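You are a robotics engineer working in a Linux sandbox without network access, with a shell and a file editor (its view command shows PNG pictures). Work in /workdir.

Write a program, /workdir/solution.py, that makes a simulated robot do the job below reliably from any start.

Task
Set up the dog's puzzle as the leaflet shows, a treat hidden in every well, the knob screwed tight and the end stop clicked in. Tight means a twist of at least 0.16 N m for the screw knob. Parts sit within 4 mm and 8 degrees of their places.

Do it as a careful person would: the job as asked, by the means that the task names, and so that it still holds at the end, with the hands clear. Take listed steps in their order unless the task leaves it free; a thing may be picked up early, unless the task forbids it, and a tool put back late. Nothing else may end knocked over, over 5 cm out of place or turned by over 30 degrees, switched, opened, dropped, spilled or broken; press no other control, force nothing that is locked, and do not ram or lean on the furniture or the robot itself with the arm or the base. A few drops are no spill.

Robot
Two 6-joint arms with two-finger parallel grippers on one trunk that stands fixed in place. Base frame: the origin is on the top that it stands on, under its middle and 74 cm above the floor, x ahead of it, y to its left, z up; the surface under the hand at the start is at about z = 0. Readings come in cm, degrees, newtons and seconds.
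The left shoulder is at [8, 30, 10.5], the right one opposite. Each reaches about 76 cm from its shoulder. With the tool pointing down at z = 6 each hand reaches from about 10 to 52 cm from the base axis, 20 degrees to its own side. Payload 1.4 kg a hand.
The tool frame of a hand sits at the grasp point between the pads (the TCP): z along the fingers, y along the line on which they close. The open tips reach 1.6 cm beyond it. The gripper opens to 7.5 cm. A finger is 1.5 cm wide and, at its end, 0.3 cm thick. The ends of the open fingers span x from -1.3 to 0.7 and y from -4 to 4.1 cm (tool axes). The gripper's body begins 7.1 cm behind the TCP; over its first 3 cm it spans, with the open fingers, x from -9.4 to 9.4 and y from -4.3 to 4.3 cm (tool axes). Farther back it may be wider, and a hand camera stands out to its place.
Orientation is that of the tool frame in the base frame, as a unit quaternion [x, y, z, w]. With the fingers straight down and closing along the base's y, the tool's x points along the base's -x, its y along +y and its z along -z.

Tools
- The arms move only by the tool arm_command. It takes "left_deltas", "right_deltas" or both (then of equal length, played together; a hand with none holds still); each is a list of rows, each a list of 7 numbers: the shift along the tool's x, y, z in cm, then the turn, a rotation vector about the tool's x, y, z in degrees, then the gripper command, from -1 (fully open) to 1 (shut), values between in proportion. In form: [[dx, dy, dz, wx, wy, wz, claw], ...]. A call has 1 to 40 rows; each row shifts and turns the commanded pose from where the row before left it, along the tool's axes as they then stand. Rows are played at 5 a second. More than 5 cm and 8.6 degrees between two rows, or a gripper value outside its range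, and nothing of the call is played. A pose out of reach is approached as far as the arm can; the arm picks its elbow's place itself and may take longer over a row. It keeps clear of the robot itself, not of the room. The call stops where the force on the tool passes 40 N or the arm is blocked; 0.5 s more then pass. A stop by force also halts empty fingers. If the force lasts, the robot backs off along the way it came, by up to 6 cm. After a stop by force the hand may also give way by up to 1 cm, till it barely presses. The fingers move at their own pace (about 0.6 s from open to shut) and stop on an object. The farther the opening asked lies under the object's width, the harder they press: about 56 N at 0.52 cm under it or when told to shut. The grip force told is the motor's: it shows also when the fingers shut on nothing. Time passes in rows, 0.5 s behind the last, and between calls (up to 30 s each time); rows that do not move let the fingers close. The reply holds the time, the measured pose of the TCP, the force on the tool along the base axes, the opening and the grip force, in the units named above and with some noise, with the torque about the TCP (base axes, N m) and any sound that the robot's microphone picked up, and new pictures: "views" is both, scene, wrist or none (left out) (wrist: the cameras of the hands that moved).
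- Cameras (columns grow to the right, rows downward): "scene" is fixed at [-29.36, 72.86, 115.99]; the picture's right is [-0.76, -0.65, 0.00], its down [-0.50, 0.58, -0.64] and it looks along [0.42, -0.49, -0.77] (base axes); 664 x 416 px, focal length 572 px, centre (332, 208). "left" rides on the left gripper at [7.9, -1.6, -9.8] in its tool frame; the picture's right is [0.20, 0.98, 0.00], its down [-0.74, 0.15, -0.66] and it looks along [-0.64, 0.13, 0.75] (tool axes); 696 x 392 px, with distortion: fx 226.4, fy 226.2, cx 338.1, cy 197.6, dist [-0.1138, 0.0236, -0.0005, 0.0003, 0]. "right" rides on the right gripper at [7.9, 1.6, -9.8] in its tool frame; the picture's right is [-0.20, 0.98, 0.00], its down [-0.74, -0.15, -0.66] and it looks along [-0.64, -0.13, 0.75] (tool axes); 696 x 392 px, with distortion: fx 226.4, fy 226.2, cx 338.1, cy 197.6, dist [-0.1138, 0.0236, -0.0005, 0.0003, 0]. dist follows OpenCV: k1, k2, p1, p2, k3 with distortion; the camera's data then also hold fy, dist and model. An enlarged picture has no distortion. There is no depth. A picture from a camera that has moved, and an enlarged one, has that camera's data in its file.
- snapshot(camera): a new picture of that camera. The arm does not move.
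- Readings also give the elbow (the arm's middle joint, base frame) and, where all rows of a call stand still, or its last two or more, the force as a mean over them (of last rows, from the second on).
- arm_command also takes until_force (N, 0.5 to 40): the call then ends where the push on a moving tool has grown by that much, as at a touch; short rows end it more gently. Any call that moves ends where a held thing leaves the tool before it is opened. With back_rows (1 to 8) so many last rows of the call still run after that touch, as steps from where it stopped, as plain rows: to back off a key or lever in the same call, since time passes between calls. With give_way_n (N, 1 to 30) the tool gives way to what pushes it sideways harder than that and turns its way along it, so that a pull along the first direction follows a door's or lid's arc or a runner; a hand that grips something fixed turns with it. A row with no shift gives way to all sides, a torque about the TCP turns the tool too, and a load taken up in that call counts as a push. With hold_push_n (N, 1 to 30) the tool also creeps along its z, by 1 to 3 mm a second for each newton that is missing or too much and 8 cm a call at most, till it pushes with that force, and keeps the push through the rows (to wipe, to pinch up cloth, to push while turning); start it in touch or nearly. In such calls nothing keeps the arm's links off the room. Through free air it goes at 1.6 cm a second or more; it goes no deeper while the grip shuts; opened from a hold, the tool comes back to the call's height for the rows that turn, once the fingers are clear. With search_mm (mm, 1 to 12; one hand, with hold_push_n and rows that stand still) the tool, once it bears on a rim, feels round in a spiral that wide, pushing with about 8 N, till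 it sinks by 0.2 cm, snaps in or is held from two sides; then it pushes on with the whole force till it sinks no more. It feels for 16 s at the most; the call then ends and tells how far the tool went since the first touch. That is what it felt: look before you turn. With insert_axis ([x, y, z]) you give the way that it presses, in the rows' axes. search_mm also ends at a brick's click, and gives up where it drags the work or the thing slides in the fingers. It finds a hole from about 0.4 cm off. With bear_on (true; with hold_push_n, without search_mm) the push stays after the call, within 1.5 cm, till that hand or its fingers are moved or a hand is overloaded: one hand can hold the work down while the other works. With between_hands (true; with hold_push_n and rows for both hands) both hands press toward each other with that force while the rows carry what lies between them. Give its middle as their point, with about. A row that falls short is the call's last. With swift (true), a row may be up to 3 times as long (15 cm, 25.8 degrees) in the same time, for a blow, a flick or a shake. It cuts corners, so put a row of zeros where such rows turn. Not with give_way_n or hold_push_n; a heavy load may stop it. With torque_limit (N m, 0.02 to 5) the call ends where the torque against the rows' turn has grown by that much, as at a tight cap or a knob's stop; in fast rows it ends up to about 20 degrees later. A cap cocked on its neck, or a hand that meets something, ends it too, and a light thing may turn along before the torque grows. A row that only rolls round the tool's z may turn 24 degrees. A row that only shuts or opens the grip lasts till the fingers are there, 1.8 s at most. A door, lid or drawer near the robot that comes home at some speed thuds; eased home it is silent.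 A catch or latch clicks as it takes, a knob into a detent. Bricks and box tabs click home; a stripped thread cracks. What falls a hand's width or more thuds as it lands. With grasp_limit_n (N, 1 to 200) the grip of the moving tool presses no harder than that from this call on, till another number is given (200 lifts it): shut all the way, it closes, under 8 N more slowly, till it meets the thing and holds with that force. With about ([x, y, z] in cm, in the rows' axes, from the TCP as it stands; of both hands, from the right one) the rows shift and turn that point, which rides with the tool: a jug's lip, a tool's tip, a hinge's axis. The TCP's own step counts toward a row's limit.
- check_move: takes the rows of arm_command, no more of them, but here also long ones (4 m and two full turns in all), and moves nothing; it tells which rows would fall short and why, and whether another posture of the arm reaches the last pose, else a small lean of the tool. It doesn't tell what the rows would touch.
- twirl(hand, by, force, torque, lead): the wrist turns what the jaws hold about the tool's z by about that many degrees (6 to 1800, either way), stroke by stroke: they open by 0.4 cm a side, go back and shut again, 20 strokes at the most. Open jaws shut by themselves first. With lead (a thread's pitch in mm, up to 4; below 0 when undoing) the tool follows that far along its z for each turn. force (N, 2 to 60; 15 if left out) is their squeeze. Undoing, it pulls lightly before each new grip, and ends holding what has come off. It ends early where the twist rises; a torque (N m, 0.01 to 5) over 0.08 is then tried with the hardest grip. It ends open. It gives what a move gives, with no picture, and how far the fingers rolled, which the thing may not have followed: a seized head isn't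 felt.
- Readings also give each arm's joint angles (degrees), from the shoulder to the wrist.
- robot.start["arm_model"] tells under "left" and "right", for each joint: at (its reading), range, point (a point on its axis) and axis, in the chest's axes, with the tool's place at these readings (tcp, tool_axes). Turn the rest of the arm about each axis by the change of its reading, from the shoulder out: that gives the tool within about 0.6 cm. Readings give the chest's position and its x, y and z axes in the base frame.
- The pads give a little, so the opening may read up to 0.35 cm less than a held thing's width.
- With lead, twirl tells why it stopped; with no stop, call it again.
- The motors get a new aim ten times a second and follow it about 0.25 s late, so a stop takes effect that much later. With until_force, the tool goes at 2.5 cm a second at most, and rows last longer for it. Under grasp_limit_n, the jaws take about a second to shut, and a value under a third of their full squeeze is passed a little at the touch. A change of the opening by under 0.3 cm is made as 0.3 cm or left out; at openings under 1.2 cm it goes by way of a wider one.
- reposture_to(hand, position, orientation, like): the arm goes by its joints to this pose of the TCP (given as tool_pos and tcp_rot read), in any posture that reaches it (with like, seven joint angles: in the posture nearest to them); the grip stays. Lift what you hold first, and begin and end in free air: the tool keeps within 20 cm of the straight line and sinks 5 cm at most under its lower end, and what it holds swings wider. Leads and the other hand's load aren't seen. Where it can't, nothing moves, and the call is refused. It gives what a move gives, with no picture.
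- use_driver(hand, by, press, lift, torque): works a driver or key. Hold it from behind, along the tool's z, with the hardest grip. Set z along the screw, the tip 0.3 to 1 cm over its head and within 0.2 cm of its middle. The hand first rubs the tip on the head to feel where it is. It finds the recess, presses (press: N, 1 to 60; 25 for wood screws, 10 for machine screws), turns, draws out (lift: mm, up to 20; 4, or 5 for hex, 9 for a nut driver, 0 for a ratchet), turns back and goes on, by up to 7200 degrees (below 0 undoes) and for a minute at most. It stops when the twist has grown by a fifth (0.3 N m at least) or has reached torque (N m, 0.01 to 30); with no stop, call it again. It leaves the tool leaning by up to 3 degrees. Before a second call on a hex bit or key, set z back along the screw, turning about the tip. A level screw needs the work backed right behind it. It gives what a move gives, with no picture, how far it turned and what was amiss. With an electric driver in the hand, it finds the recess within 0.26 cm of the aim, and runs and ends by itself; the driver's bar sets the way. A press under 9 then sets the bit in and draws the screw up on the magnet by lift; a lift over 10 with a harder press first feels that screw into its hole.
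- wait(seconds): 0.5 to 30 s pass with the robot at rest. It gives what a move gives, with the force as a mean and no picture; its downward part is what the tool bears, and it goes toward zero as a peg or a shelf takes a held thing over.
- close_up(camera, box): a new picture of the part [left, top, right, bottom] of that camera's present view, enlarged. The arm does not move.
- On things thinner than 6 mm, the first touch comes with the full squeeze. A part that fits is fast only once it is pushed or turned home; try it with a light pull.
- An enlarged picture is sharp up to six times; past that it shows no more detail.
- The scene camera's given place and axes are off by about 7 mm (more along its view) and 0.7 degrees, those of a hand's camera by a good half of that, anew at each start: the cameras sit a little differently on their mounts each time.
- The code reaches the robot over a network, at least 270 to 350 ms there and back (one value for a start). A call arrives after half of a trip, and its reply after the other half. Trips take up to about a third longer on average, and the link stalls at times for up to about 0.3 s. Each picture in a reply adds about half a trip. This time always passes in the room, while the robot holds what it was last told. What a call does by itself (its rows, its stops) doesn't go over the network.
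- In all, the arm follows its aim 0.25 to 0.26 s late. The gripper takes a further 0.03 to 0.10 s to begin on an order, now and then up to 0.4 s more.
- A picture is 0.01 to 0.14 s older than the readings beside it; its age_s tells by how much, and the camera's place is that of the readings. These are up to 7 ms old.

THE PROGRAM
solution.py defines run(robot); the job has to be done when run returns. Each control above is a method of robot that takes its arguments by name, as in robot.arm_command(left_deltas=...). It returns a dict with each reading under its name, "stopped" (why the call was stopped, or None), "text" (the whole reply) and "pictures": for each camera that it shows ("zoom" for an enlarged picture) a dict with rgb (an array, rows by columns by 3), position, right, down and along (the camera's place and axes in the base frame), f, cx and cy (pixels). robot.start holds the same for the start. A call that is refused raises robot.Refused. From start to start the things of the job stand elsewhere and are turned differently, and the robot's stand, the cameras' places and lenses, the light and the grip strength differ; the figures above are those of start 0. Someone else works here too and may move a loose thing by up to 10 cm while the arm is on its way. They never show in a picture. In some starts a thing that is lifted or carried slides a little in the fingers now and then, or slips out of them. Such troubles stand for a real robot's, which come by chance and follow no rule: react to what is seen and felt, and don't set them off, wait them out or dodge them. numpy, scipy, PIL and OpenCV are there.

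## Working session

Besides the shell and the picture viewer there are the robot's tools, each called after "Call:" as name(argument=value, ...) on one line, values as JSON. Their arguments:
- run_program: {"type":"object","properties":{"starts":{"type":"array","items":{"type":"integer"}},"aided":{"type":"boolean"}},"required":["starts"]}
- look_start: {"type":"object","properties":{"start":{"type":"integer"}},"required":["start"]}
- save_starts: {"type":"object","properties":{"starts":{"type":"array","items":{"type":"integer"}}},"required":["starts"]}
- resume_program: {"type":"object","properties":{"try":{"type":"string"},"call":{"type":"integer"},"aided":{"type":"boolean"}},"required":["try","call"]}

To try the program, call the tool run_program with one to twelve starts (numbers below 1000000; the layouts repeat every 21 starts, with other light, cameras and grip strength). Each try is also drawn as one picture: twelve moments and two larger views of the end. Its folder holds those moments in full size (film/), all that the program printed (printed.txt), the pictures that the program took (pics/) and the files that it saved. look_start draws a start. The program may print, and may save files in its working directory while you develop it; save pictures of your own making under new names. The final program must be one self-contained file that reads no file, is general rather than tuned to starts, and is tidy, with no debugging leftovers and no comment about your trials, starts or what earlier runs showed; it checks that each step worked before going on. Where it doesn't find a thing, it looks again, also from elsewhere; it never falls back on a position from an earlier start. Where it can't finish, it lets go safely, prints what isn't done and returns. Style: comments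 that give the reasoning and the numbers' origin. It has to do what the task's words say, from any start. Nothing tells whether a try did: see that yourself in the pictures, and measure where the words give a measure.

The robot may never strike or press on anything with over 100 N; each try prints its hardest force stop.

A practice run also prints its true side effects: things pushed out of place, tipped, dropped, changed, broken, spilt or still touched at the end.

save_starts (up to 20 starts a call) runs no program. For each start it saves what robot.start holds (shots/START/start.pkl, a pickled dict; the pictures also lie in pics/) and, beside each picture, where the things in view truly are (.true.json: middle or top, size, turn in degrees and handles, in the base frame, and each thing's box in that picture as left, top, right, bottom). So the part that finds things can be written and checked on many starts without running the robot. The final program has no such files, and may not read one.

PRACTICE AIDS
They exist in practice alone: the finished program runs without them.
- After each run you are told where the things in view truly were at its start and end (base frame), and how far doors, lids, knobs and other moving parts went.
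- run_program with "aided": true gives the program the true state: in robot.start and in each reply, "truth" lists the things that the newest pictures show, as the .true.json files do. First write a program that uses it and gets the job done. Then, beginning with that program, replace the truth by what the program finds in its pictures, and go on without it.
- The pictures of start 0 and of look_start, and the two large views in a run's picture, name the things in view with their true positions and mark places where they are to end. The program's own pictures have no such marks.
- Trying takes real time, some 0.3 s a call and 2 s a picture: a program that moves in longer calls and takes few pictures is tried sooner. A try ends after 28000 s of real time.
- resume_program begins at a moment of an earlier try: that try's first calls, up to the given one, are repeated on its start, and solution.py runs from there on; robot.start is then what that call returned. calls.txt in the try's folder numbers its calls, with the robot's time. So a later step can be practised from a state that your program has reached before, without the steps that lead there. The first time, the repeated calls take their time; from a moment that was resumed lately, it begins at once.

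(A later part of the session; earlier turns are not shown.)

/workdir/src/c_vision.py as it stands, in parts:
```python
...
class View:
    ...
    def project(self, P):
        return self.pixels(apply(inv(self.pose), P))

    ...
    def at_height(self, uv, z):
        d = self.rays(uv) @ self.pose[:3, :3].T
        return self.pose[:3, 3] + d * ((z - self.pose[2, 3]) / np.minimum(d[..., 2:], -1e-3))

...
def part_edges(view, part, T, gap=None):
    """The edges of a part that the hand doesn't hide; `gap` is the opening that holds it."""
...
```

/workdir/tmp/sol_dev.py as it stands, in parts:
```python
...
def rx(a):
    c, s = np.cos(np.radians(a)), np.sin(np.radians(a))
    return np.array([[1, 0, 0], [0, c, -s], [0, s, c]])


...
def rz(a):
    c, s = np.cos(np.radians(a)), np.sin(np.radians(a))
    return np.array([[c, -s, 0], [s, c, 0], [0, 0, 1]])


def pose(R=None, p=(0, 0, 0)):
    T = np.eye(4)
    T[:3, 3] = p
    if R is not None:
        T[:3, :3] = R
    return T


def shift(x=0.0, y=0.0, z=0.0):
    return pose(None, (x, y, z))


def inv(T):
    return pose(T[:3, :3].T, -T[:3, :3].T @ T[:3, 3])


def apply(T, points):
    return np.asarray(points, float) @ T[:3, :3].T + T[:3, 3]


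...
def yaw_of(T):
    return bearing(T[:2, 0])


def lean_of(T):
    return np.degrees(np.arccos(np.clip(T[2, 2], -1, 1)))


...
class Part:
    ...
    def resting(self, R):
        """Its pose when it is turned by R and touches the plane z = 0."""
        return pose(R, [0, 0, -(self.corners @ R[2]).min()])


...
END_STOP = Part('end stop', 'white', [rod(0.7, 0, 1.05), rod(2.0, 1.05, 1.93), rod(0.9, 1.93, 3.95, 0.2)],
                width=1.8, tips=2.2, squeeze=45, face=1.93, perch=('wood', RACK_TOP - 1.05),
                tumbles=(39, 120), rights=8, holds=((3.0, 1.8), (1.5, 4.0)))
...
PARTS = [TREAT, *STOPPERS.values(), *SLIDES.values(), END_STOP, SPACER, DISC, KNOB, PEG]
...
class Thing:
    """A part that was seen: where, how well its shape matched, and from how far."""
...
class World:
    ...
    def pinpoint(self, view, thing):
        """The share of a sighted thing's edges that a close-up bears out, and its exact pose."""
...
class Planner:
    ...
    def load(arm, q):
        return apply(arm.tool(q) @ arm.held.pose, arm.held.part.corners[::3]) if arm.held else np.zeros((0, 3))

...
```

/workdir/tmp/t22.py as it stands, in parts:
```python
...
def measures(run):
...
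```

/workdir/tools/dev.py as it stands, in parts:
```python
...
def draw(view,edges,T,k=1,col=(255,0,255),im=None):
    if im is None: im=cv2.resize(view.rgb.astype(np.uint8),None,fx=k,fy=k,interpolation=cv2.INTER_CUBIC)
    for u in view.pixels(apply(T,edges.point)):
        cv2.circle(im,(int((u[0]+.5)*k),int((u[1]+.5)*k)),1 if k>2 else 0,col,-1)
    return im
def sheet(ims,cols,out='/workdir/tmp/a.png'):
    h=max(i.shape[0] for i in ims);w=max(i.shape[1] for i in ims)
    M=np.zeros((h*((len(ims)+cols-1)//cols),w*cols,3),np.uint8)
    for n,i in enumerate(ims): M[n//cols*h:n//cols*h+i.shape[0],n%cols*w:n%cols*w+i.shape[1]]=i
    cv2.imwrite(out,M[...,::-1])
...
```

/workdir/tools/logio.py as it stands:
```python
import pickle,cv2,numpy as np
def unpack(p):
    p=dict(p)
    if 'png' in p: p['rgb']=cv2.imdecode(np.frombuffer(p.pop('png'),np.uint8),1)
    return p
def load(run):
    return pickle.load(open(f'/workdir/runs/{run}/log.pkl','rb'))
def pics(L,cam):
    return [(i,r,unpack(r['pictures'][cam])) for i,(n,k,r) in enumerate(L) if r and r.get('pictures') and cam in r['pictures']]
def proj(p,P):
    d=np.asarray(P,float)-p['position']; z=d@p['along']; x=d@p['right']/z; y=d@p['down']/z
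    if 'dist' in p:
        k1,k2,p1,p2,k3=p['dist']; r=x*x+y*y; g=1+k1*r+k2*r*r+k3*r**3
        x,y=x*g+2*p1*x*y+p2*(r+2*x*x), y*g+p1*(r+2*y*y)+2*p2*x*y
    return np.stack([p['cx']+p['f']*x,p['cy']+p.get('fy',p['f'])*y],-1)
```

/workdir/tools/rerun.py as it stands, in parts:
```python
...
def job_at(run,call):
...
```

```bash
cd /workdir; sed -n 1,330p src/g_job.py
```

```text
# ---------------------------------------------------------------------------
# The job: look round, then fetch, fit and check each part in the leaflet's order.
# ---------------------------------------------------------------------------

class Setback(Exception):
    """A step went wrong in a way that a fresh look and another try may put right."""


def likeliest_offset(misses, weights):
    """Where to try for a hole next, given the offsets at which the part has caught. A hole lies
    about 0.1 cm from where it is seen and takes a part from 0.13 cm off; the arm hits a spot to
    about 0.08 cm. `weights` tell how much each axis matters."""
    spots = block(np.linspace(-0.4, 0.4, 21), np.linspace(-0.4, 0.4, 21), [0])[:, :2]
    belief = (1 + (norm(spots) / 0.15) ** 2) ** -2.5
    for miss in misses:
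        belief *= 1 - 0.9 * np.exp(-(norm((spots - miss) * weights) / 0.13) ** 4)
    return spots[np.argmax(np.exp(-(norm(spots[:, None] - spots) / 0.13) ** 2) @ belief)]


class Job:
    def __init__(self, robot):
        self.robot = robot
        self.world = World()
        self.arms = [Arm(robot, name, self.world.calibration) for name in ('left', 'right')]
        self.planner = Planner(self.world, self.arms)
        self.done = {}     # each finished goal's thing
        self.hint = None   # where the part at hand was last known to be
        self.caught = []   # parts that the board holds, so that they must not be lifted
        self.target = np.eye(4)   # the tool's pose at the end of the last travel

    # Moving

    def follow(self, arm, postures, **options):
        if postures is None:
            raise Setback('there is no way for the arm')
        stopped = arm.follow(postures, **options)
        if arm.held:
            self.hint = self.held_pose(arm)[:2, 3]
        if stopped:
            raise Setback(stopped)

    def go(self, arm, q, **options):
        """Travel to a posture, with the other arm out of the way."""
        self.park(self.planner.other(arm))
        self.planner.active = arm
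        if q is None:
            raise Setback("the arm doesn't reach that far")
        self.target = arm.tool(q)
        self.travel(arm, q, **options)

    def park(self, arm):
        q = self.planner.tucked(arm, -90 * arm.link.sign)
        if np.abs(arm.q - q).max() > 5:
            self.travel(arm, q)

    def travel(self, arm, q, **options):
        """Where the arm is halted on its way, it goes back a little and avoids that posture from then on."""
        start, way = arm.q, self.planner.route(arm, q)
        try:
            self.follow(arm, way, **options)
        except Setback:
            if way:
                come = [start] + way[:norm(way - arm.q).argmin()]
                self.planner.barred.append((arm, way[len(come) - 1]))
                arm.follow(come[:-7:-1])
            raise

    def align(self, arm, T, within):
        """Go straight to a tool pose, and correct what the joints' friction leaves."""
        for _ in range(4):
            self.follow(arm, arm.line(T))
            if norm((arm.tool() - T)[:2, 3]) < within:
                break

    def rise(self, arm, height):
        """Go straight up till all of the hand and its load are at this height."""
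        self.follow(arm, self.planner.raised(arm, arm.q, height)[1:], rest=2)

    # Looking round

    def wanted(self):
        return list({goal.part for goal in GOALS if goal not in self.done})

    def sweep(self, arm, turn):
        """Pictures all round the arm's foot and farther out, with the hand drawn in and high."""
        views = []
        stances = [(azimuth, 26, 15, 25) for azimuth in (0, 45, 90)]
        stances += [(azimuth, 20, 11, -8) for azimuth in (100, 45, -5, -50)] + [(-45, 26, 15, 25)]
        for azimuth, reach, height, lean in stances:
            azimuth = -arm.link.sign * (azimuth + turn)
            T = upright(arm.link.base * [1, 1, 0] + rz(azimuth) @ [reach, 0, height], azimuth, lean)
            self.follow(arm, between(arm.q, arm.link.joints(T), 6), rest=2, views='wrist')
            views.append(arm.view(arm.reply['pictures'][arm.name]))
        self.follow(arm, between(arm.q, self.planner.tucked(arm, -90 * arm.link.sign), 6))
        return views

    def look_round(self):
        world = self.world
        for turn in (0, 15):
            views = [view for arm in self.arms for view in self.sweep(arm, turn)]
            views.sort(key=lambda view: -(view.maps['wood'][:250] * view.free[:250]).sum())
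            if any(world.search_board(view, 2.0) for view in views):
                break
        else:
            raise Setback("the board isn't to be seen")
        views.sort(key=lambda view: -view.sees(apply(world.board, world.FEATURES.point)).sum())
        for view in views:
            world.see_board(view.arm.locate(view))
        for view in views:
            world.notice(view.arm.locate(view), self.wanted())

    def calibrate(self, arm):
        """Look at the board from the postures at which the arm's errors are least known."""
        world, calibration = self.world, self.world.calibration
        heights, features, postures = world.heights(), apply(world.board, world.FEATURES.point[::4]), []
        for x, y, roll, lean in itertools.product(range(-30, 31, 6), (-6, 4), (-70, 0, 70), (0, 20)):
            spot = apply(world.board, [x, y, 12.5])
            T = upright(spot, bearing(spot - arm.link.base) + roll, lean)
            if self.planner.cost(arm, T, arm.gap, heights, 1) < 4:
                seen = apply(inv(T @ arm.mount), features)
                if (arm.lens.shows(arm.lens.pixels(seen)) & ~covered(seen, arm.lens.blocked)).mean() > 0.35:
                    postures.append(arm.solve(T))

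        def doubt(q):
            H = calibration.board_seen(arm, q, arm.sense)[1]
            return np.linalg.slogdet(H @ calibration.P @ H.T + spread(0.03, 0.03, 0.03, 0.1, 0.1, 0.1))[1]

        for _ in range(min(4, len(postures))):
            self.look_from(arm, postures.pop(int(np.argmax([doubt(q) for q in postures]))))

    def look(self, arm):
        """A picture from where the hand is, for the board's place and the loose parts'."""
        view = arm.view()
        if self.world.see_board(view) is False and self.world.search_board(view, 0.5):
            self.world.see_board(view)
        if not arm.held:
            self.world.notice(view, self.wanted())
        return view

    def look_from(self, arm, q):
        """Look from a posture, if there is one and a way to it."""
        if q is None or self.planner.route(arm, q) is None:
            return False
        self.go(arm, q, rest=2)
        self.look(arm)
        return True

    def begin(self):
        for arm in self.arms:
            arm.lens.blocked = arm.view(self.robot.start['pictures'][arm.name]).blocked
            arm.find_fingers(arm.view(self.robot.start['pictures'][arm.name]))
        self.look_round()
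        for arm in self.arms:
            self.calibrate(arm)

    def search(self, part):
        """The things that are surely this part. Until there is one, a hand looks from close by:
        where the part last was, where something like it or its perch showed, then everywhere."""
        world, visited = self.world, []
        while True:
            things = world.likeliest(part)
            sure = [thing for thing in things if thing.quality > (0.6 if thing.distance < 30 else 0.72)]
            if sure:
                return sure
            spots = ([] if self.hint is None else [self.hint]) + [thing.middle[:2] for thing in things]
            spots += world.perches(part)
            raster = filter(world.on_table, block(range(4, 50, 14), range(-56, 57, 16), [0])[:, :2])
            spots += sorted(raster, key=lambda spot: norm(spot - (spots + [[30, 0]])[0]))
            spot = next((spot for spot in spots if all(norm(spot - old) > 4 for old in visited)), None)
            if spot is None:
                raise Setback("it isn't to be seen")
            visited.append(spot)
            self.look_from(*self.planner.viewpoint(spot))

    # Fetching

    def examine(self, arm, thing):
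        """Measure a loose thing from just above it."""
        world, part = self.world, thing.part
        self.look(arm)
        near = [other for other in world.likeliest(part) if norm(other.middle - thing.middle) < 1 + part.radius]
        if not near:
            raise Setback("it isn't where it was")
        thing = near[0]
        view = arm.close_up(apply(thing.pose, part.corners))
        share, P = world.pinpoint(view, thing)
        if share < 0.7:
            # It may lie otherwise than it seemed to from afar.
            others = [world.pinpoint(view, other) for other in world.sightings(view, [part])]
            share, P = max([(share, P), *others], key=lambda found: found[0])
        if share < 0.6:
            world.loose.remove(thing)
            world.mistaken.append(thing)
            raise Setback("it isn't what it seemed")
        thing.pose, thing.quality, thing.distance = P, 1.0, 0.0
        return thing

    def fetch(self, goal):
        """Take up the part for a goal. Returns the plan by which it was taken."""
        part, planner = goal.part, self.planner
        things, placing = self.search(part), planner.goal_costs(goal)
        thing = things[0]
        if part is TREAT:
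            thing = min(things, key=lambda thing: min((planner.pick_costs(thing) + placing).min(), 50)
                        - 10 * thing.quality)
        for looks in range(5):
            self.hint = thing.middle[:2]
            # Each look shifts the costs a little, which mustn't send the arms to and fro.
            plan = planner.plan(thing, placing, 0.5 + 2 * looks)
            if plan.cost == np.inf:
                thing.quality, thing.distance = 0.55, 99   # worth another look
                raise Setback('no hand can take it to its place')
            arm, T = plan.arm, thing.pose @ plan.grasp
            above = shift(z=rise_over(thing, T)) @ T
            step = to_step(inv(arm.tool()) @ above)
            if looks and norm(step[:3]) < 1.5 and norm(step[3:]) < 15:
                break
            arm.claw = arm.claw_for(plan.width + SLACK)
            # A first sighting is rough, so the hand stays a little higher if it can.
            higher = None if looks else arm.solve(shift(z=0.8) @ above)
            self.target = T
            self.go(arm, arm.solve(above, 1) if higher is None else higher, rest=2)
            thing = self.examine(arm, thing)
        else:
            raise Setback("it won't stay put")
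        self.grasp(thing, plan)
        self.follow(arm, arm.line(above, 1.0))
        return plan

    def grasp(self, thing, plan):
        arm, part, T = plan.arm, thing.part, thing.pose @ plan.grasp
        if arm.gap < plan.width + SLACK - 0.4:
            arm.grip(plan.width + SLACK)
        self.align(arm, shift(z=rise_over(thing, T) - 1.2) @ T, 0.12)
        for _ in range(3):
            self.follow(arm, arm.line(T, 0.7))
            if arm.tool()[2, 3] < T[2, 3] + 0.25:
                break
        arm.grip(0, part.squeeze)
        if thing in self.world.loose:
            self.world.loose.remove(thing)
        if abs(arm.gap - plan.width) > 0.45:
            raise Setback("it isn't between the fingers")
        # The pads have turned it to their flats and drawn it to their middle.
        H = inv(arm.tool()) @ thing.pose
        if part.flats:
            H = H @ pose(rz(yaw_of(inv(H) @ inv(plan.grasp))))
        arm.held = Thing(part, shift(y=-H[1, 3]) @ H)

    # Holding

    def held_pose(self, arm):
        return arm.tool() @ arm.held.pose

    def tool_for(self, arm, P, foot):
        """The tool's pose that puts the held part over the pose P with its foot at this height."""
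        return shift(z=foot - P[2, 3]) @ P @ inv(arm.held.pose)

    def check_hold(self, arm, place):
        """Measure how the part lies in the fingers, and the board round its place, in one close-up."""
        part, now = arm.held.part, self.held_pose(arm)
        around = apply(self.world.board @ place, ring(max(part.radius, 3.5), 0))
        view = arm.close_up(np.vstack([apply(now, part.corners), around]))
        self.world.see_board(view)
        tool = view.pose @ inv(view.mount)
        now = tool @ arm.held.pose
        # Between the pads it can only slide along them and swing about the closing line.
        A = adjoint(inv(arm.held.pose) @ shift(*PADS))
        twist = spread(0, 0, 0, 0, 0, 2 if part.period else 0.1)
        firm = A @ spread(0.1, 0.04, 0.08, 0.3, 0.5, 0.3) @ A.T + twist
        slipped = A @ spread(0.4, 0.05, 0.4, 0.5, 7, 0.5) @ A.T + twist
        fit = measure(view, part, now, slipped, arm.gap)
        if fit.share < 0.5 or fit.count < 15:
            raise Setback("it doesn't show in the fingers")
        likely, surprise = blend(view, fit, now, firm)
        arm.held.pose = inv(tool) @ (likely if surprise < 16 else blend(view, fit, now, slipped)[0])
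        return view

    def release(self, arm):
        """Let go and draw the fingers clear; the thing as it was left."""
        # The push is taken off first, or the hand would drop as the fingers open.
        arm.follow([arm.q], free=False)
        thing = Thing(arm.held.part, self.held_pose(arm))
        arm.grip(arm.gap + thing.part.let_go)
        arm.held = None
        self.rise(arm, max(thing.pose[2, 3] + thing.part.height + 1.5, 6))
        return thing

    def set_down(self, arm, P):
        self.go(arm, arm.solve(self.tool_for(arm, P, P[2, 3] + 1.5), 1), rest=2)
        try:
            self.check_hold(arm, inv(self.world.board) @ P)
        except Setback:
            if arm.gap < 1:   # otherwise it is still there, only hard to make out
                raise
        self.align(arm, self.tool_for(arm, P, P[2, 3] + 0.8), 0.3)
        self.sink(arm, P, P[2, 3] - 0.2)
        self.world.loose.append(self.release(arm))

    def put_aside(self, arm):
        """Set the held part down on a bare spot of the table, tilted if the hand holds it so."""
        self.rise(arm, 5.8)
        thing = Thing(arm.held.part, self.held_pose(arm))
        R = (inv(thing.footing) @ thing.pose)[:3, :3] if thing.fallen else np.eye(3)
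        for spot in self.planner.free_spots(thing, [arm]):
            cost, P = self.planner.resting_place(arm, thing, inv(arm.held.pose), arm.gap + 1, R, [spot])
            if cost < np.inf:
                return self.set_down(arm, P)
        # With no such spot in reach, it is lowered onto whatever is beneath it.
        corners = apply(thing.pose, thing.part.corners)
        self.sink(arm, thing.pose, thing.pose[2, 3] - self.world.heights().room(corners, 0))
        self.world.loose.append(self.release(arm))

    def sink(self, arm, P, foot):
        """Lower the held part over the pose P toward a height; the height that its foot reaches.
        The arm gives about 1 cm to 8 N, so whatever is in the way is only pressed lightly."""
        self.follow(arm, arm.line(self.tool_for(arm, P, foot), 0.3), free=False)
        return self.held_pose(arm)[2, 3]

    # Fitting

    def pass_rim(self, arm, P, rim, misses, press):
        """Get the held part's foot past a rim. The holes have no chamfer, so where it catches it is
        lifted and tried a little to the side. `misses` gathers those tries, in the board's axes."""
        axes = self.world.board[:2, :2]
        weights = [0.2, 1] if arm.held.part in SLIDES.values() else [1, 1]
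        for _ in range(5):
            Q = shift(*axes @ likeliest_offset(misses, weights)) @ P
```

```bash
cd /workdir; sed -n 331,600p src/g_job.py
```

```text
            self.align(arm, self.tool_for(arm, Q, rim + 0.35), 0.05)
            # Caught, it seems to sink by up to 0.25 cm, as the arm flexes.
            if self.sink(arm, Q, rim - 0.6 - max(press, 0.3)) < rim - 0.38:
                return Q
            misses.append((self.held_pose(arm) - P)[:2, 3] @ axes)
        return None

    def small_hole(self, arm, views):
        """Where the disc's small hole is in the board's frame: the disc may have turned."""
        disc = next(thing for thing in self.world.placed if thing.part is DISC)
        for view, turn in zip(views, (15, 1.5)):
            view.blocked = view.blocked + arm.held.pieces(inv(view.mount))
            P, prior = self.world.board @ disc.pose, spread(0.05, 0.05, 0.05, 0.2, 0.2, turn)
            fit = measure(view, DISC, P, prior)
            if fit.share > 0.5:
                disc.pose = inv(self.world.board) @ blend(view, fit, P, prior)[0]
        return apply(disc.pose, [*SMALL_HOLE, 0])[:2]

    def enter(self, arm, goal):
        """Bring the held part past all its rims. Returns its pose there."""
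        world, part = self.world, goal.part
        turn, cost = self.planner.best_turn(arm, goal)
        if cost == np.inf:
            raise Setback("this grasp can't reach its place")
        entry, misses = goal.entry @ turn, {rim: [] for rim in goal.rims}
        self.go(arm, arm.solve(self.tool_for(arm, world.board @ entry, goal.hover), 1), rest=2)
        for _ in range(4):
            views = [self.look(arm), self.check_hold(arm, entry)]
            P = world.board @ (shift(*self.small_hole(arm, views) - PEG_HOLE) if part is PEG else np.eye(4)) @ entry
            for rim in goal.rims:
                if part is PEG and rim == TOP:
                    # In the disc's hole, it turns the disc along with it.
                    P = world.board @ entry
                Q = self.pass_rim(arm, P, rim, misses[rim], goal.press if rim == TOP else 0)
                if Q is None:
                    break
            else:
                # Half of what the hole has pushed it aside is taken over, so that it doesn't bind.
                return shift(*(self.held_pose(arm) - Q)[:2, 3] / 2) @ Q
            self.follow(arm, arm.line(shift(z=goal.hover - self.held_pose(arm)[2, 3]) @ arm.tool(), 1.0), rest=2)
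        raise Setback("it won't go in")

    def click_in(self, arm):
        """Press the end stop in, harder each time, until its click is heard. The robot would back
        off at 40 N and pull it out again, so the force stays below that."""
        q = arm.q
        for force in (14, 21, 27, 32, 36):
            stopped = arm.press(q, force)
            if 'snap' in arm.heard or 'click' in arm.heard:
                self.caught.append(END_STOP)
                return
            if stopped:
                break
        raise Setback("it doesn't click")

    @staticmethod
    def tighten(arm, postures):
        """Turn on in small steps till the twist is twice the 0.16 N m that count as tight, with
        the friction on top. A step of 1.3 degrees adds 0.17 N m at most."""
        for q in postures:
            if arm.follow([q], rest=2, free=False):
                break
            if arm.twist > 0.42:
                arm.command(arm.still(3))
                if arm.twist > 0.38:
                    return True
        return False

    def screw(self, arm, P):
        """Run the knob down its thread stroke by stroke with a light grip, which slips at 0.2 N m
        and so can't strip it. Where it resists, tighten it with a firm grip."""
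        heights, foot = self.world.heights(), self.held_pose(arm)[2, 3]
        grasp = grasp_pose(KNOB, yaw_of(inv(arm.held.pose) @ pose(ry(180))), 0)

        def tool(turn, foot):
            return self.tool_for(arm, P @ pose(rz(turn)), max(foot, SHOULDER))

        def last_flat(way):
            turn = 0
            while abs(turn) < 216 and self.planner.cost(arm, tool(turn + way, 0), 4, heights, 2, 1.5) < np.inf:
                turn += way
            return turn

        def arc(start, stop, step, foot, pitch=PITCH):
            turns = np.ravel(between(np.array([start]), np.array([stop]), step))
            postures = [arm.solve(tool(turn, foot + (turn - start) / 360 * pitch), 0.5) for turn in turns]
            return [q for q in postures if q is not None]

        back, end = last_flat(36), last_flat(-36)
        if back == end:
            raise Setback("the wrist can't turn it")
        self.caught.append(KNOB)
        turn, total, resisted = 0, 0, False
        # The thread takes 0.8 cm, or about six turns; the last of them are made slowly.
        for _ in range(150):
            if resisted:
                if self.tighten(arm, arc(turn, max(turn - 30, end), 1.3, foot - 0.08)):
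                    return
                resisted = False
            else:
                postures = arc(turn, end, 7.3 if total < 4 * 360 else 3.7, foot - 0.08)
                resisted = bool(arm.follow(postures, free=False, torque_limit=0.12)) or arm.twist > 0.16
            middle = (turn + end) / 2
            reached = middle + wrap(yaw_of(inv(P) @ self.held_pose(arm)) - middle)
            total += turn - reached
            foot += (reached - turn) / 360 * PITCH
            self.trace_stroke(arm, resisted, total, foot)
            if total > 12 * 360:
                break
            arm.grip(KNOB.width + 1.0)
            arm.held.pose = inv(grasp)
            turn = reached + 36 * ((back - reached + 2) // 36)
            self.follow(arm, arc(reached, turn, 7.5, foot + 0.05, 0))
            self.align(arm, tool(turn, foot), 0.08)
            arm.grip(0, 45 if resisted else KNOB.squeeze)
        raise Setback("it doesn't get tight")

    def trace_stroke(self, *a):
        pass

    def fit(self, arm, goal):
        """Put the held part in its place and let go."""
        part, arm.heard = goal.part, ''
        P = self.enter(arm, goal)
        foot = goal.foot - goal.press
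        if part is TREAT:
            foot += self.world.shortfall(self.tool_for(arm, P, foot), arm.gap + part.let_go)
        if part is KNOB:
            self.screw(arm, P)
        else:
            self.sink(arm, P, foot)
        if part is END_STOP:
            self.click_in(arm)
        elif goal.force:
            arm.press(arm.q, goal.force)
        elif part in SLIDES.values():
            self.caught.append(part)
        self.release(arm)

    def push_home(self, goal, beyond):
        """Run a slide up the channel, to the closed end or to the slide before it. Gripped, it would
        jam under the lips at a degree's tilt, so the shut fingers only push its knob; they start
        behind the mouth and end `beyond` its place, which the arm's give takes up."""
        world, start, end = self.world, CHANNEL_MOUTH + 1.2, goal.spot[0] - beyond
        world.placed = list(self.done.values())
        arm, T = self.planner.pusher(goal.part, start, end)
        if arm is None:
            raise Setback('no hand can push it')

        def tool(x, rise=0.0):
            return world.board @ shift(x, CHANNEL_Y, TOP + rise) @ T

        world.placed.append(Thing(goal.part, goal.entry))
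        arm.claw = arm.claw_for(0)
        self.go(arm, arm.solve(tool(start, 2.8), 1), rest=2)
        self.look(arm)
        self.align(arm, tool(start), 0.15)
        self.follow(arm, arm.line(tool(end), 0.5), rest=3, free=False)
        self.follow(arm, arm.line(tool(goal.spot[0] + 1.2), 0.7))
        self.rise(arm, 8)
        arm.grip(5)
        self.hint = arm.tool()[:2, 3]

    # Checking

    def shows_seated(self, goal):
        """Does a close-up from where the hand is show a goal's part in its place?"""
        world, part = self.world, goal.part
        view = self.planner.active.close_up(apply(world.board @ goal.pose, np.vstack([part.corners, ring(3.5, 0)])))
        world.see_board(view)
        view.sunk = partial(world.sunk, view)
        P = world.board @ goal.pose
        play = 0.3 if part is TREAT else 0.15
        prior = spread(play, play, 0.15, 1.5, 1.5, {0: 0.1, KNOB.period: 12}.get(part.period, 20 * play))
        fit = measure(view, part, P, prior)
        if fit.count < 8 or fit.share < 0.45:
            return False
        miss = np.abs(to_step(inv(P) @ blend(view, fit, P, prior)[0]))
        # The end stop's flange only passes slides that are within 0.15 cm of their places.
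        allowed = [0.18 if part in SLIDES.values() else 0.5, 0.5, 0.3, 6, 6, 180 if part is KNOB else 8]
        self.trace_seat(view, goal, fit, miss)
        # A well leaves the fingers no room to set a treat straighter.
        return part is TREAT or bool((miss < allowed).all())

    def trace_seat(self, *a):
        pass

    def is_seated(self, goal):
        """Is a goal's part in its place? A no has to be borne out from another viewpoint."""
        spot = apply(self.world.board, goal.pose[:3, 3])[:2]
        if self.hint is None or norm(self.hint - spot) > 6:
            return False
        self.world.placed = [*self.done.values(), Thing(goal.part, goal.pose)]
        self.look(self.planner.active)
        return self.shows_seated(goal) or self.look_from(*self.planner.viewpoint(spot)) and self.shows_seated(goal)

    # The whole

    def recover(self):
        """After a setback: put down what is still held, and get the hand clear."""
        arm = self.planner.active
        if arm.held and arm.gap > 1 and arm.held.part not in self.caught:
            self.put_aside(arm)
        else:
            arm.follow([arm.q], free=False)
            arm.held = None
            # The fingers may be in a well, so they only open wide once they are out.
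            if arm.claw > 0.9:
                arm.grip(arm.gap + 0.5)
            self.rise(arm, 6)
            arm.grip(max(arm.gap, 3.5))

    def advance(self, goal, attempt):
        """Do what is next to be done for a goal whose part isn't in its place."""
        if goal.part not in self.caught:
            self.world.placed = list(self.done.values())
            plan = self.fetch(goal)
            if plan.halfway is not None:
                return self.set_down(plan.arm, plan.halfway)
            self.fit(plan.arm, goal)
        if goal.part in SLIDES.values():
            self.push_home(goal, min(1 + 0.5 * attempt, 2))

    def finish(self, goal):
        """Bring a goal's part to its place, starting over from wherever a setback leaves it."""
        self.hint, trouble, self.planner.shunned, self.planner.barred = None, None, [], []
        for attempt in range(12):
            try:
                if trouble:
                    self.recover()
                    trouble = None
                if self.is_seated(goal):
                    self.done[goal] = self.world.placed[-1]
                    return
                self.advance(goal, attempt)
            except (Setback, self.robot.Refused) as setback:
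                trouble = setback
                self.planner.shunned.append(self.target)
                if goal.part is KNOB and KNOB in self.caught:
                    break   # it may look seated without being tight
        raise Setback(f'{goal.name}: {trouble or "it is not seen in its place"}')

    def withdraw(self):
        """Put down whatever is held and fold both arms away."""
        if self.planner.active.held:
            self.recover()
        for arm in self.arms:
            self.park(arm)


def run(robot):
    job = Job(robot)
    try:
        job.begin()
        for goal in GOALS:
            job.finish(goal)
    except (Setback, robot.Refused) as setback:
        print(f'Stopped at {setback}.')
    try:
        job.withdraw()
    except (Setback, robot.Refused) as setback:
        print(f'The hands are not folded away: {setback}.')
    undone = [goal.name for goal in GOALS if goal not in job.done]
    print(f'Not done: {", ".join(undone)}.' if undone else 'The puzzle is set up.')
```

```bash
cd /workdir; cp -r src /tmp/src_ctx22; cat tmp/t30.py; echo ------; cat tmp/t27.py; echo ------; cat tmp/t29.py; echo -----; cat tools/rerun.py; echo ----; cat tmp/t32.py; cat tools/ed.py
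```

```text
from rerun import *
from t22 import measures
from t27 import why
job=job_at('020_start16',411); w=job.world; pl=job.planner; pl.barred=[]; pl.shunned=[]
for k,v,r in measures('020_start16'):
    if k['n']==46:
        S_=w.sightings(v,[END_STOP]); print([(t.pose[:3,3],round(yaw_of(t.pose)),round(lean_of(t.pose)),t.quality) for t in S_])
        for t in S_:
            share,P=w.pinpoint(v,t); print(share,P[:3,3],yaw_of(P),lean_of(P))
        T=inv(v.pose)@P; sheet([draw(v,part_edges(v,END_STOP,T),T,2)],1)
        break
thing=Thing(END_STOP,P); part=END_STOP; h=w.heights(thing); arm=job.arms[0]; print(thing.middle, 'leaflet foot', COARSE.points[w.tall()[:,COARSE.index(thing.middle)[1]].argmax(),0])
for height,width in part.holds:
  tips=hand_skin(width+.4,0)[0]
  for side in (270,):
    for lean in range(14,57,7):
        T = upright(apply(thing.pose, [0, 0, height]), yaw_of(thing.pose) + side, lean) @ shift(*-PADS)
        T = shift(z=max(thing.footing[2, 3] + .25 - apply(T, tips)[:, 2].min(), 0)) @ T
        descent = np.vstack([apply(shift(z=z) @ T, tips) for z in (-0.1, 0.5, 1, 2)])
        print(height,side,lean,why(job,arm,T,width+SLACK,rise_over(thing,T),h),any(inside(descent, piece).any() for piece in thing.pieces()))
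print(pl.rescue(thing).cost)
------
from rerun import *
from why import hmap
def why(job,arm,T,gap,rise,h):
    pl=job.planner
    q=arm.solve(T,3)
    if q is None: return None
    hi=arm.solve(shift(z=rise)@T,3)
    if hi is None: return 'reach_high'
    tips,body,links=arm.skin(q,gap)
    k=(body[:,2]-h.widened[1][FINE.index(body)]).argmin()
    return '%s room %.2f tips %.2f body %.2f %s links %.2f cost %.1f'%(q.round(0),pl.off_the_arms(arm,q,gap),h.room(tips,0),h.room(body,1),body[k].round(1),h.room(links,1),pl.cost(arm,T,gap,h,rise))
if __name__=='__main__':
  job=job_at('020_start15',461); w=job.world
  t=max(w.likeliest(KNOB),key=lambda t:t.pose[0,3]); print(t.pose[:3,3],yaw_of(t.pose)); h=w.heights(t)
  for arm in job.arms:
    for y in YAWS[::2]:
        for l in (12,22,30,34,38,42):
            r=why(job,arm,t.pose@grasp_pose(KNOB,y,l),4.85,3.45,h)
            if r: print(arm.name,round(wrap(y+yaw_of(t.pose))),l,r)
  hmap(w,'/workdir/tmp/m1.png',t)
  job=job_at('020_start16',411); w=job.world
  print([(u.pose[:3,3],round(yaw_of(u.pose)),round(lean_of(u.pose)),u.quality) for u in w.likeliest(END_STOP)])
  hmap(w,'/workdir/tmp/m2.png',None)
  sheet([cv2.resize(cv2.imread('/workdir/tmp/m%d.png'%i)[40:240,180:440,::-1],None,fx=2.5,fy=2.5,interpolation=0) for i in (1,2)],2)
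------
from rerun import *
import time
def desc(thing,p):
    return p.arm and (p.arm.name,'cost %.1f lean %.0f'%(p.cost,-np.degrees(np.arcsin((thing.pose@p.grasp)[2,0]))),None if p.halfway is None else (p.halfway[:2,3],round(lean_of(p.halfway))))
def trial(job,goal,thing):
    pl=job.planner; pl.barred=[]; pl.shunned=[]; t0=time.time()
    for a in job.arms: a.held=None; a.q=pl.tucked(a,-90*a.link.sign); a.gap=goal.part.width+SLACK
    placing=pl.goal_costs(goal); p=pl.plan(thing,placing,.5); print(thing.pose[:3,3],desc(thing,p),'%.1fs'%(time.time()-t0))
    if not p.arm: return
    arm=p.arm; T=thing.pose@p.grasp; q=arm.solve(shift(z=rise_over(thing,T))@T,1); t0=time.time()
    w=pl.route(arm,q); print('  q',q.round(0),'route in',w and len(w),'%.1fs'%(time.time()-t0))
    arm.q=q; arm.held=Thing(thing.part,inv(p.grasp)); arm.gap=p.width; t0=time.time()
    if thing in job.world.loose: job.world.loose.remove(thing)
    P=p.halfway if p.halfway is not None else job.world.board@goal.entry@pl.best_turn(arm,goal)[0]
    q=arm.solve(job.tool_for(arm,P,P[2,3]+1.5 if p.halfway is not None else goal.hover),1)
    w=pl.route(arm,q); print('  q',q.round(0),'route out',w and len(w),'%.1fs'%(time.time()-t0))
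    return p
if __name__=='__main__':
    job=job_at('020_start14',472); w=job.world
    t=Thing(KNOB,pose(rz(yaw_of(job.held_pose(job.arms[1]))),[-.4,-8.2,0])); w.loose.append(t); trial(job,GOALS[16],t)
    job=job_at('020_start15',461); w=job.world
    t=min(w.likeliest(KNOB),key=lambda t:norm(t.middle-[57,2,1])); t.quality=1; trial(job,GOALS[16],t)
    job=job_at('020_start16',411); w=job.world
    t=Thing(END_STOP,pose(rz(72),[47.6,30.6,0])@END_STOP.resting(rx(39))); w.loose.append(t); print(t.middle)
    for yaw in (72,80,90,100):
        t=Thing(END_STOP,pose(rz(yaw),[47.9,30.6,0])@END_STOP.resting(rx(39))); p=trial(job,GOALS[13],t)
        if p and p.halfway is not None: trial(job,GOALS[13],Thing(END_STOP,p.halfway))
    from why import hmap
    ims=[]
    for r,c in (('020_start14',472),('020_start15',461),('020_start16',411)):
        w=job_at(r,c).world; hmap(w,'/workdir/tmp/m1.png'); im=cv2.imread('/workdir/tmp/m1.png')[...,::-1].copy()
        hull=cv2.convexHull(COARSE.points[w.bare][:,:2].astype(np.float32))[:,0]
        cv2.polylines(im,[np.c_[(90-hull[:,1])*4,(80-hull[:,0])*4].astype(np.int32)],True,(255,0,255),2); ims.append(im)
    sheet(ims,2)
-----
"""rerun.py RUN CALL: replays a run's replies through the job up to a call; pickles the job to tmp/job_RUN_CALL.pkl"""
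from dev import *
import pickle
class Stop(BaseException): pass
class Fake:
    class Refused(Exception): pass
    def __init__(s, run, upto):
        s.L=[e for e in load(run) if e[0]!='note']; s.i=0; s.upto=upto; s.start=s.fix(s.L[0][2])
    def fix(s,r): return dict(r,pictures={k:unpack(p) for k,p in (r.get('pictures') or {}).items()})
    def __getattr__(s,n):
        if n.startswith('__'): raise AttributeError(n)
        def g(**k):
            s.i+=1
            if s.i>s.upto or s.i>=len(s.L): raise Stop()
            name,kk,r=s.L[s.i]
            if name!=n: print('DIVERGED at',s.i,n,name); raise Stop()
            return s.fix(r)
        return g
class P(pickle.Pickler):
    def persistent_id(s,o):
        if isinstance(o,Part): 
            for i,p in enumerate(PARTS):
                if o is p: return ('part',i)
        if isinstance(o,Goal): return ('goal',GOALS.index(o))
        if isinstance(o,Fake): return ('robot',0)
class U(pickle.Unpickler):
    def persistent_load(s,k): return {'part':PARTS,'goal':GOALS,'robot':[None]}[k[0]][k[1]]
def job_at(run,call):
    import os
    f='/workdir/tmp/job_%s_%d.pkl'%(run,call)
    if os.path.exists(f): return U(open(f,'rb')).load()
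    job=Job(Fake(run,call))
    try:
        job.begin()
        for g in GOALS: job.finish(g)
    except (Stop,Setback) as e: print('ended',repr(e),job.robot.i)
    P(open(f,'wb')).dump(job); return job
if __name__=='__main__': job_at(sys.argv[1],int(sys.argv[2]))
----
from rerun import *
import time
for run in sys.argv[1:]:
    job=Job(Fake(run,100)); t0=time.time()
    for arm in job.arms:
        arm.lens.blocked = arm.view(job.robot.start['pictures'][arm.name]).blocked
        arm.find_fingers(arm.view(job.robot.start['pictures'][arm.name]))
    job.look_round(); w=job.world
    print(run,'%.0fs'%(time.time()-t0),[(t.part.name[:3],*t.middle[:2].round(0).tolist(),round(lean_of(t.pose)),round(float(t.quality),2)) for p in (END_STOP,SPACER) for t in w.likeliest(p)],len(w.loose),flush=True)
import resource; print(resource.getrusage(0).ru_maxrss//1000,'MB')
def sub(path, a, b, n=1):
    s=open(path).read(); assert s.count(a)>=1, (path,a); assert n!=1 or s.count(a)==1,(path,a,s.count(a)); open(path,'w').write(s.replace(a,b))
def cut(path, a, b, new):
    s=open(path).read(); i=s.index(a); j=s.index(b,i); open(path,'w').write(s[:i]+new+s[j:])
A,B,C,D,E,F,G=['/workdir/src/'+n for n in('a_geom.py','b_parts.py','c_vision.py','d_arm.py','e_world.py','f_plan.py','g_job.py')]
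T='/workdir/exp/trace.py'
```

```bash
cd /workdir; ls runs | tail -30; ls runs/020_start16; ls shots | head -30; df -h /workdir | tail -1
```

```text
015_start10
015_start11
015_start13
015_start2
015_start4
015_start7
015_start8
015_start9
016_start13
017_start2
018_start11
019_start0
019_start12
019_start13
019_start3
019_start4
019_start7
019_start8
019_start9
020_start12
020_start13
020_start14
020_start15
020_start16
020_start17
020_start18
020_start19
020_start3
020_start7
021_start0
calls.txt
dbg
dbg.txt
film
film.png
log.pkl
pics
printed.txt
solution.py
0
1
10
11
12
13
14
15
16
17
18
19
2
3
4
5
6
7
8
9
/dev/vda        252G  6.1G   76G   8% /
```

```bash
cd /workdir; ls shots/16 shots/16/pics; python3 - <<'E'
import json,glob
for f in glob.glob('shots/16/pics/*scene*.true.json'):
    d=json.load(open(f))
    for t in (d if isinstance(d,list) else d.get('things',d)):
        print({k:v for k,v in t.items() if k!='box'})
E
cat tools/dev.py; cat tmp/t22.py; cat tmp/why.py tools/why.py 2>/dev/null
```

```text
shots/16:
pics
start.pkl

shots/16/pics:
000_left.json
000_left.png
000_left.true.json
000_right.json
000_right.png
000_right.true.json
000_scene.json
000_scene.png
000_scene.true.json
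{'name': 'dog puzzle board', 'centre': [28.8, 24.7, 3.9], 'size': [38.0, 20.0, 7.9], 'yaw': -94.0, 'tilt': 0, 'foot_top_z': [0.0, 7.9]}
{'name': 'bone shaped treat', 'centre': [18.1, -3.0, 1.1], 'size': [3.4, 1.9, 1.4], 'yaw': -19.0, 'tilt': 0, 'foot_top_z': [0.4, 1.8]}
{'name': 'bone shaped treat', 'centre': [16.6, -7.7, 1.1], 'size': [3.4, 1.9, 1.4], 'yaw': -13.0, 'tilt': 0, 'foot_top_z': [0.4, 1.8]}
{'name': 'bone shaped treat', 'centre': [15.2, -12.4, 1.1], 'size': [3.4, 1.9, 1.4], 'yaw': -21.0, 'tilt': 0, 'foot_top_z': [0.4, 1.8]}
{'name': 'bone shaped treat', 'centre': [13.8, -17.1, 1.1], 'size': [3.4, 1.9, 1.4], 'yaw': -24.0, 'tilt': 0, 'foot_top_z': [0.4, 1.8]}
{'name': 'bone shaped treat', 'centre': [23.2, -4.6, 1.1], 'size': [3.4, 1.9, 1.4], 'yaw': -8.0, 'tilt': 0, 'foot_top_z': [0.4, 1.8]}
{'name': 'bone shaped treat', 'centre': [21.8, -9.3, 1.1], 'size': [3.4, 1.9, 1.4], 'yaw': -16.0, 'tilt': 0, 'foot_top_z': [0.4, 1.8]}
{'name': 'bone shaped treat', 'centre': [20.4, -14.0, 1.1], 'size': [3.4, 1.9, 1.4], 'yaw': -14.0, 'tilt': 0, 'foot_top_z': [0.4, 1.8]}
{'name': 'bone shaped treat', 'centre': [19.0, -18.7, 1.1], 'size': [3.4, 1.9, 1.4], 'yaw': -15.0, 'tilt': 0, 'foot_top_z': [0.4, 1.8]}
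{'name': 'red stopper', 'centre': [50.7, -5.3, 2.0], 'size': [5.1, 5.1, 3.9], 'yaw': 96.0, 'tilt': 0, 'foot_top_z': [0.0, 3.9]}
{'name': 'green stopper', 'centre': [41.8, -6.9, 2.0], 'size': [5.1, 5.1, 3.9], 'yaw': -105.0, 'tilt': 0, 'foot_top_z': [0.0, 3.9]}
{'name': 'yellow stopper', 'centre': [36.1, -19.9, 2.0], 'size': [5.1, 5.1, 3.9], 'yaw': 60.0, 'tilt': 0, 'foot_top_z': [0.0, 3.9]}
{'name': 'blue slide', 'centre': [30.7, 52.0, 1.6], 'size': [5.4, 5.0, 3.2], 'yaw': -116.0, 'tilt': 0, 'foot_top_z': [0.0, 3.2]}
{'name': 'orange slide', 'centre': [41.2, 51.5, 1.6], 'size': [5.4, 5.0, 3.2], 'yaw': 28.0, 'tilt': 0, 'foot_top_z': [0.0, 3.2]}
{'name': 'spacer ring', 'centre': [44.0, 24.0, 2.3], 'size': [3.2, 3.0, 0.5], 'yaw': -90.0, 'tilt': 0, 'foot_top_z': [2.0, 2.5]}
{'name': 'puzzle disc', 'centre': [9.3, 58.3, 1.4], 'size': [15.2, 15.2, 2.8], 'yaw': 82.0, 'tilt': 0, 'foot_top_z': [0.0, 2.8]}
import sys,glob,types
sys.path[:0]=['/workdir/tools','/workdir/exp']
from logio import *
_src=''.join(open(f).read() for f in sorted(glob.glob('/workdir/src/*.py')))
open('/workdir/tmp/sol_dev.py','w').write(_src)
sys.path.insert(0,'/workdir/tmp')
import sol_dev as S
from sol_dev import *
np.set_printoptions(suppress=True,linewidth=170,precision=3)
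def draw(view,edges,T,k=1,col=(255,0,255),im=None):
    if im is None: im=cv2.resize(view.rgb.astype(np.uint8),None,fx=k,fy=k,interpolation=cv2.INTER_CUBIC)
    for u in view.pixels(apply(T,edges.point)):
        cv2.circle(im,(int((u[0]+.5)*k),int((u[1]+.5)*k)),1 if k>2 else 0,col,-1)
    return im
def sheet(ims,cols,out='/workdir/tmp/a.png'):
    h=max(i.shape[0] for i in ims);w=max(i.shape[1] for i in ims)
    M=np.zeros((h*((len(ims)+cols-1)//cols),w*cols,3),np.uint8)
    for n,i in enumerate(ims): M[n//cols*h:n//cols*h+i.shape[0],n%cols*w:n%cols*w+i.shape[1]]=i
    cv2.imwrite(out,M[...,::-1])
def zooms(run):
    """(note, View with true pose) for each noted close-up"""
    L=load(run); out=[]
    for i,(n,k,r) in enumerate(L):
        if n=='note' and i+1<len(L) and L[i+1][0]=='close_up':
            v=View(unpack(L[i+1][2]['pictures']['zoom']),k.get('white'))
            if 'pose' in k: v.pose=k['pose']
            v.box=L[i+1][1]['box']; out.append((k,v))
    return out
def label(im,t):
    im=np.ascontiguousarray(im.astype(np.uint8)); cv2.putText(im,t,(4,14),0,.5,(255,0,0),1); return im
import sys; sys.path[:0]=['/workdir/tools']
from dev import *
def measures(run):
    L=load(run); last=None
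    for n,k,r in L:
        if n=='close_up': 
            last=r; 
        if n=='note' and k['tag']=='measure' and last:
            v=View(unpack(last['pictures']['zoom']),k['white']); v.pose=k['pose']; v.mount=k['mount']; v.gap=k['vgap']
            v.blocked=[apply(inv(v.mount),p) for p in fingers(v.gap)+hand_body(v.gap)]
            yield k,v,last
if __name__=='__main__':
  ims=[]
  for k,v,r in measures(sys.argv[1]):
    if k['n']==int(sys.argv[2]):
        part=PARTS[k['part']]; T=inv(v.pose)@k['P']
        for TT in (T,k['T']):
            e=part_edges(v,part,TT,k['gap']); uv,nn=edge_pixels(v,e,TT); off,good=find_edges(v,e,uv,nn,8)
            im=cv2.resize(v.rgb.astype(np.uint8),None,fx=2,fy=2)
            for u,n_,o,g in zip(uv,nn,off,good):
                cv2.circle(im,tuple(((u+.5)*2).astype(int)),1,(255,0,255),-1)
                if g: cv2.circle(im,tuple(((u+n_*o+.5)*2).astype(int)),1,(0,255,0),-1)
            c=uv.mean(0).astype(int)*2; ims.append(im[max(c[1]-200,0):c[1]+200,max(c[0]-200,0):c[0]+200])
        m=cv2.resize((v.maps[part.colour]*255).astype(np.uint8),None,fx=2,fy=2)[max(c[1]-200,0):c[1]+200,max(c[0]-200,0):c[0]+200]; ims.append(np.dstack([m]*3))

        edges_of=partial(part_edges,v,part,gap=k['gap'])
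        for width in (0,0.1,.35,1):
            st=coarse_pose(v,edges_of,T,k['prior']*width**2) if width else T
            f=fit_pose(v,edges_of,T,k['prior'],st,(6,4,3,2)); print(width,to_step(inv(T)@st),to_step(inv(T)@f.T),f.count,f.expected)
  sheet(ims,3)
import sys; sys.path.insert(0,'/workdir/tools')
from rerun import *
import collections
def why(pl,arm,T,gap,heights,rise,spare=3):
    q=arm.solve(T,spare)
    if q is None: return 'reach'
    if arm.solve(shift(z=rise)@T,spare) is None: return 'reach_high'
    tips,body,links=arm.skin(q,gap)
    d=pl.off_the_arms(arm,np.vstack([tips,body]))
    if d<0.3*spare+.5: return 'column'
    if tips[:, 2].min() < TOP and pl.world.on_board(T[:3, 3]): tips[:, 2] = np.maximum(tips[:, 2], LIP_TOP)
    if heights.room(tips,0)<=-.05: return 'tips'
    if heights.room(body,1)<=.8: return 'body'
    if heights.room(links,1)<=.8: return 'links'
    return 'ok'
def table(pl,part,P,heights,rise=None):
    gap, rise = (part.width + 0.8, rise) if rise else (part.width + SLACK, part.height - part.tips + 1.8)
    for arm in pl.arms:
        c=collections.Counter(why(pl,arm,P@grasp_pose(part,y,l),gap,heights,rise) for l in LEANS for y in YAWS if y%(part.flats or 1)==0)
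        print('     ',arm.name,dict(c))
def hmap(w,out,without=None):
    h=w.heights(without).widened[0]
    im = cv2.applyColorMap(np.clip(np.sqrt(h) * 70, 0, 255).astype(np.uint8), cv2.COLORMAP_JET)
    im[cv2.resize((~w.bare).astype(np.uint8), h.shape[::-1], interpolation=0) * (h == 0) > 0] = 90
    cv2.imwrite(out,im[::-1,::-1])
if __name__=='__main__':
  for run,call in (('015_start13',160),('015_start4',114),('015_start7',199),('015_start9',190)):
    job=job_at(run,call); w=job.world; pl=job.planner
    goal=next(g for g in GOALS if g not in job.done)
    print('==',run,goal.name,'board',w.calibration.x[:3])
    poses,rise=pl.stations(goal); print('  place',poses[0][:3,3]); table(pl,goal.part,poses[0],w.heights(),rise)
    for t in w.likeliest(goal.part):
        print('  thing',t.pose[:3,3],round(yaw_of(t.pose)),'q%.2f d%.0f'%(t.quality,t.distance)); table(pl,goal.part,t.pose,w.heights(t))
    hmap(w,'/workdir/tmp/m_%s.png'%run)
```

View /workdir/runs/020_start16/dbg/046.jpg

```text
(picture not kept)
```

```bash
cd /workdir; cat > tmp/t33.py <<'E'
from rerun import *
from t22 import measures
import time
job=job_at('020_start16',411); w=job.world; pl=job.planner; pl.barred=[]; pl.shunned=[]
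ims=[]
for k,v,r in measures('020_start16'):
    if PARTS[k['part']] is END_STOP and k['n']>=45:
        print('#',k['n'],k['P'][:3,3],lean_of(k['P']))
        mid=Thing(END_STOP,k['P']).middle
        res=[];t0=time.time()
        for tilt in END_STOP.tumbles:
            rest=END_STOP.resting(rx(tilt))
            for yaw in range(0,360,30):
                P=pose(rz(yaw))@rest
                m=apply(P,[0,0,END_STOP.height/2]); m2=v.at_height(v.project(mid),m[2]); P=shift(*(m2-m))@P
                s,Q=w.pinpoint(v,Thing(END_STOP,P)); res.append((s,tilt,yaw,Q))
        res.sort(key=lambda x:-x[0]); print([(round(s,2),t,y,round(yaw_of(Q)),round(lean_of(Q))) for s,t,y,Q in res[:5]],time.time()-t0)
        Q=res[0][3]; print(Q[:3,3],Thing(END_STOP,Q).middle)
        T=inv(v.pose)@Q; ims.append(draw(v,part_edges(v,END_STOP,T),T,1))
        if len(ims)==4: break
sheet(ims,2)
E
PYTHONPATH=tools:tmp:$PYTHONPATH python3 tmp/t33.py; grep -n "end stop" runs/020_start16/dbg.txt | head -20; python3 - <<'E'
import json,glob
for f in glob.glob('/workdir/shots/16/pics/*left.true.json'):
    d=json.load(open(f))
    for t in (d if isinstance(d,list) else d.get('things',d)):
        if 'treat' not in t['name']: print({k:v for k,v in t.items() if k!='box'})
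E
```

```text
# 45 [  0.691 -82.075   0.95 ] 0.0
[(0.47, 120, 210, 179, 123), (0.44, 120, 180, -179, 121), (0.41, 120, 120, 131, 112), (0.41, 39, 150, 154, 39), (0.39, 120, 150, 154, 114)] 8.859389543533325
[  1.253 -84.858   3.023] [  1.282 -83.207   1.94 ]
# 46 [48.523 30.618  0.   ] 0.0
[(0.91, 39, 60, 78, 39), (0.91, 39, 90, 78, 39), (0.91, 39, 120, 78, 39), (0.75, 39, 30, 75, 44), (0.7, 120, 240, -105, 139)] 7.809820652008057
[47.5   30.55   0.418] [48.715 30.285  1.953]
# 47 [22.773 -7.139  2.697] 119.99999999999999
[(0.23, 39, 150, 148, 38), (0.22, 39, 180, -175, 38), (0.2, 39, 240, -132, 38), (0.2, 120, 60, 74, 125), (0.2, 39, 210, -159, 37)] 9.023619651794434
[23.903 -7.044  0.461] [24.538 -6.018  2.025]
31:[36 178]    loose end stop [23.8 -4.1  0. ] 0 q0.60 d20 lean 0 
393:[341 781] GOAL end stop
402:[352 814]   plan end stop [  1.2 -82.2   1. ] tilt 0 ('right', 'cost 1.8 lean 22') None
404:[355 817]     measure #45 end stop 54/164 step [-0.02  0.22  0.3  -0.03 -0.02 -0.  ] z 1.25 vs truth None
458:[411 963]   plan end stop [47.6 30.6  0.4] tilt 39 None None
464:[416 970]   plan end stop [47.5 30.4  0.4] tilt 39 None None
478:[431 1009]   plan end stop [48.5 30.6  0. ] tilt 0 ('left', 'cost 9.2 lean -30') None
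480:[434 1020]     measure #46 end stop 52/114 step [ 0.07 -0.3   0.63  0.02 -0.01  0.  ] z 0.63 vs truth None
539:[499 1226]   plan end stop [22.8 -7.1  2.7] tilt 120 ('left', 'cost 44.5 lean 42') (array([28. , 50.5]), 39)
541:[504 1246]     measure #47 end stop 33/170 step [ -0.03  -0.22   1.18   5.75 -37.77  21.81] z 1.92 vs truth None
1106:[1155 3257] SETBACK end stop: it isn't to be seen
{'name': 'dog puzzle board', 'centre': [28.8, 24.7, 3.9], 'size': [38.0, 20.0, 7.9], 'yaw': -94.0, 'tilt': 0, 'foot_top_z': [0.0, 7.9]}
{'name': 'red stopper', 'centre': [50.7, -5.3, 2.0], 'size': [5.1, 5.1, 3.9], 'yaw': 96.0, 'tilt': 0, 'foot_top_z': [0.0, 3.9]}
{'name': 'green stopper', 'centre': [41.8, -6.9, 2.0], 'size': [5.1, 5.1, 3.9], 'yaw': -105.0, 'tilt': 0, 'foot_top_z': [0.0, 3.9]}
{'name': 'yellow stopper', 'centre': [36.1, -19.9, 2.0], 'size': [5.1, 5.1, 3.9], 'yaw': 60.0, 'tilt': 0, 'foot_top_z': [0.0, 3.9]}
{'name': 'blue slide', 'centre': [30.7, 52.0, 1.6], 'size': [5.4, 5.0, 3.2], 'yaw': -116.0, 'tilt': 0, 'foot_top_z': [0.0, 3.2]}
{'name': 'orange slide', 'centre': [41.2, 51.5, 1.6], 'size': [5.4, 5.0, 3.2], 'yaw': 28.0, 'tilt': 0, 'foot_top_z': [0.0, 3.2]}
{'name': 'spacer ring', 'centre': [44.0, 24.0, 2.3], 'size': [3.2, 3.0, 0.5], 'yaw': -90.0, 'tilt': 0, 'foot_top_z': [2.0, 2.5]}
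{'name': 'puzzle disc', 'centre': [9.3, 58.3, 1.4], 'size': [15.2, 15.2, 2.8], 'yaw': 82.0, 'tilt': 0, 'foot_top_z': [0.0, 2.8]}
```

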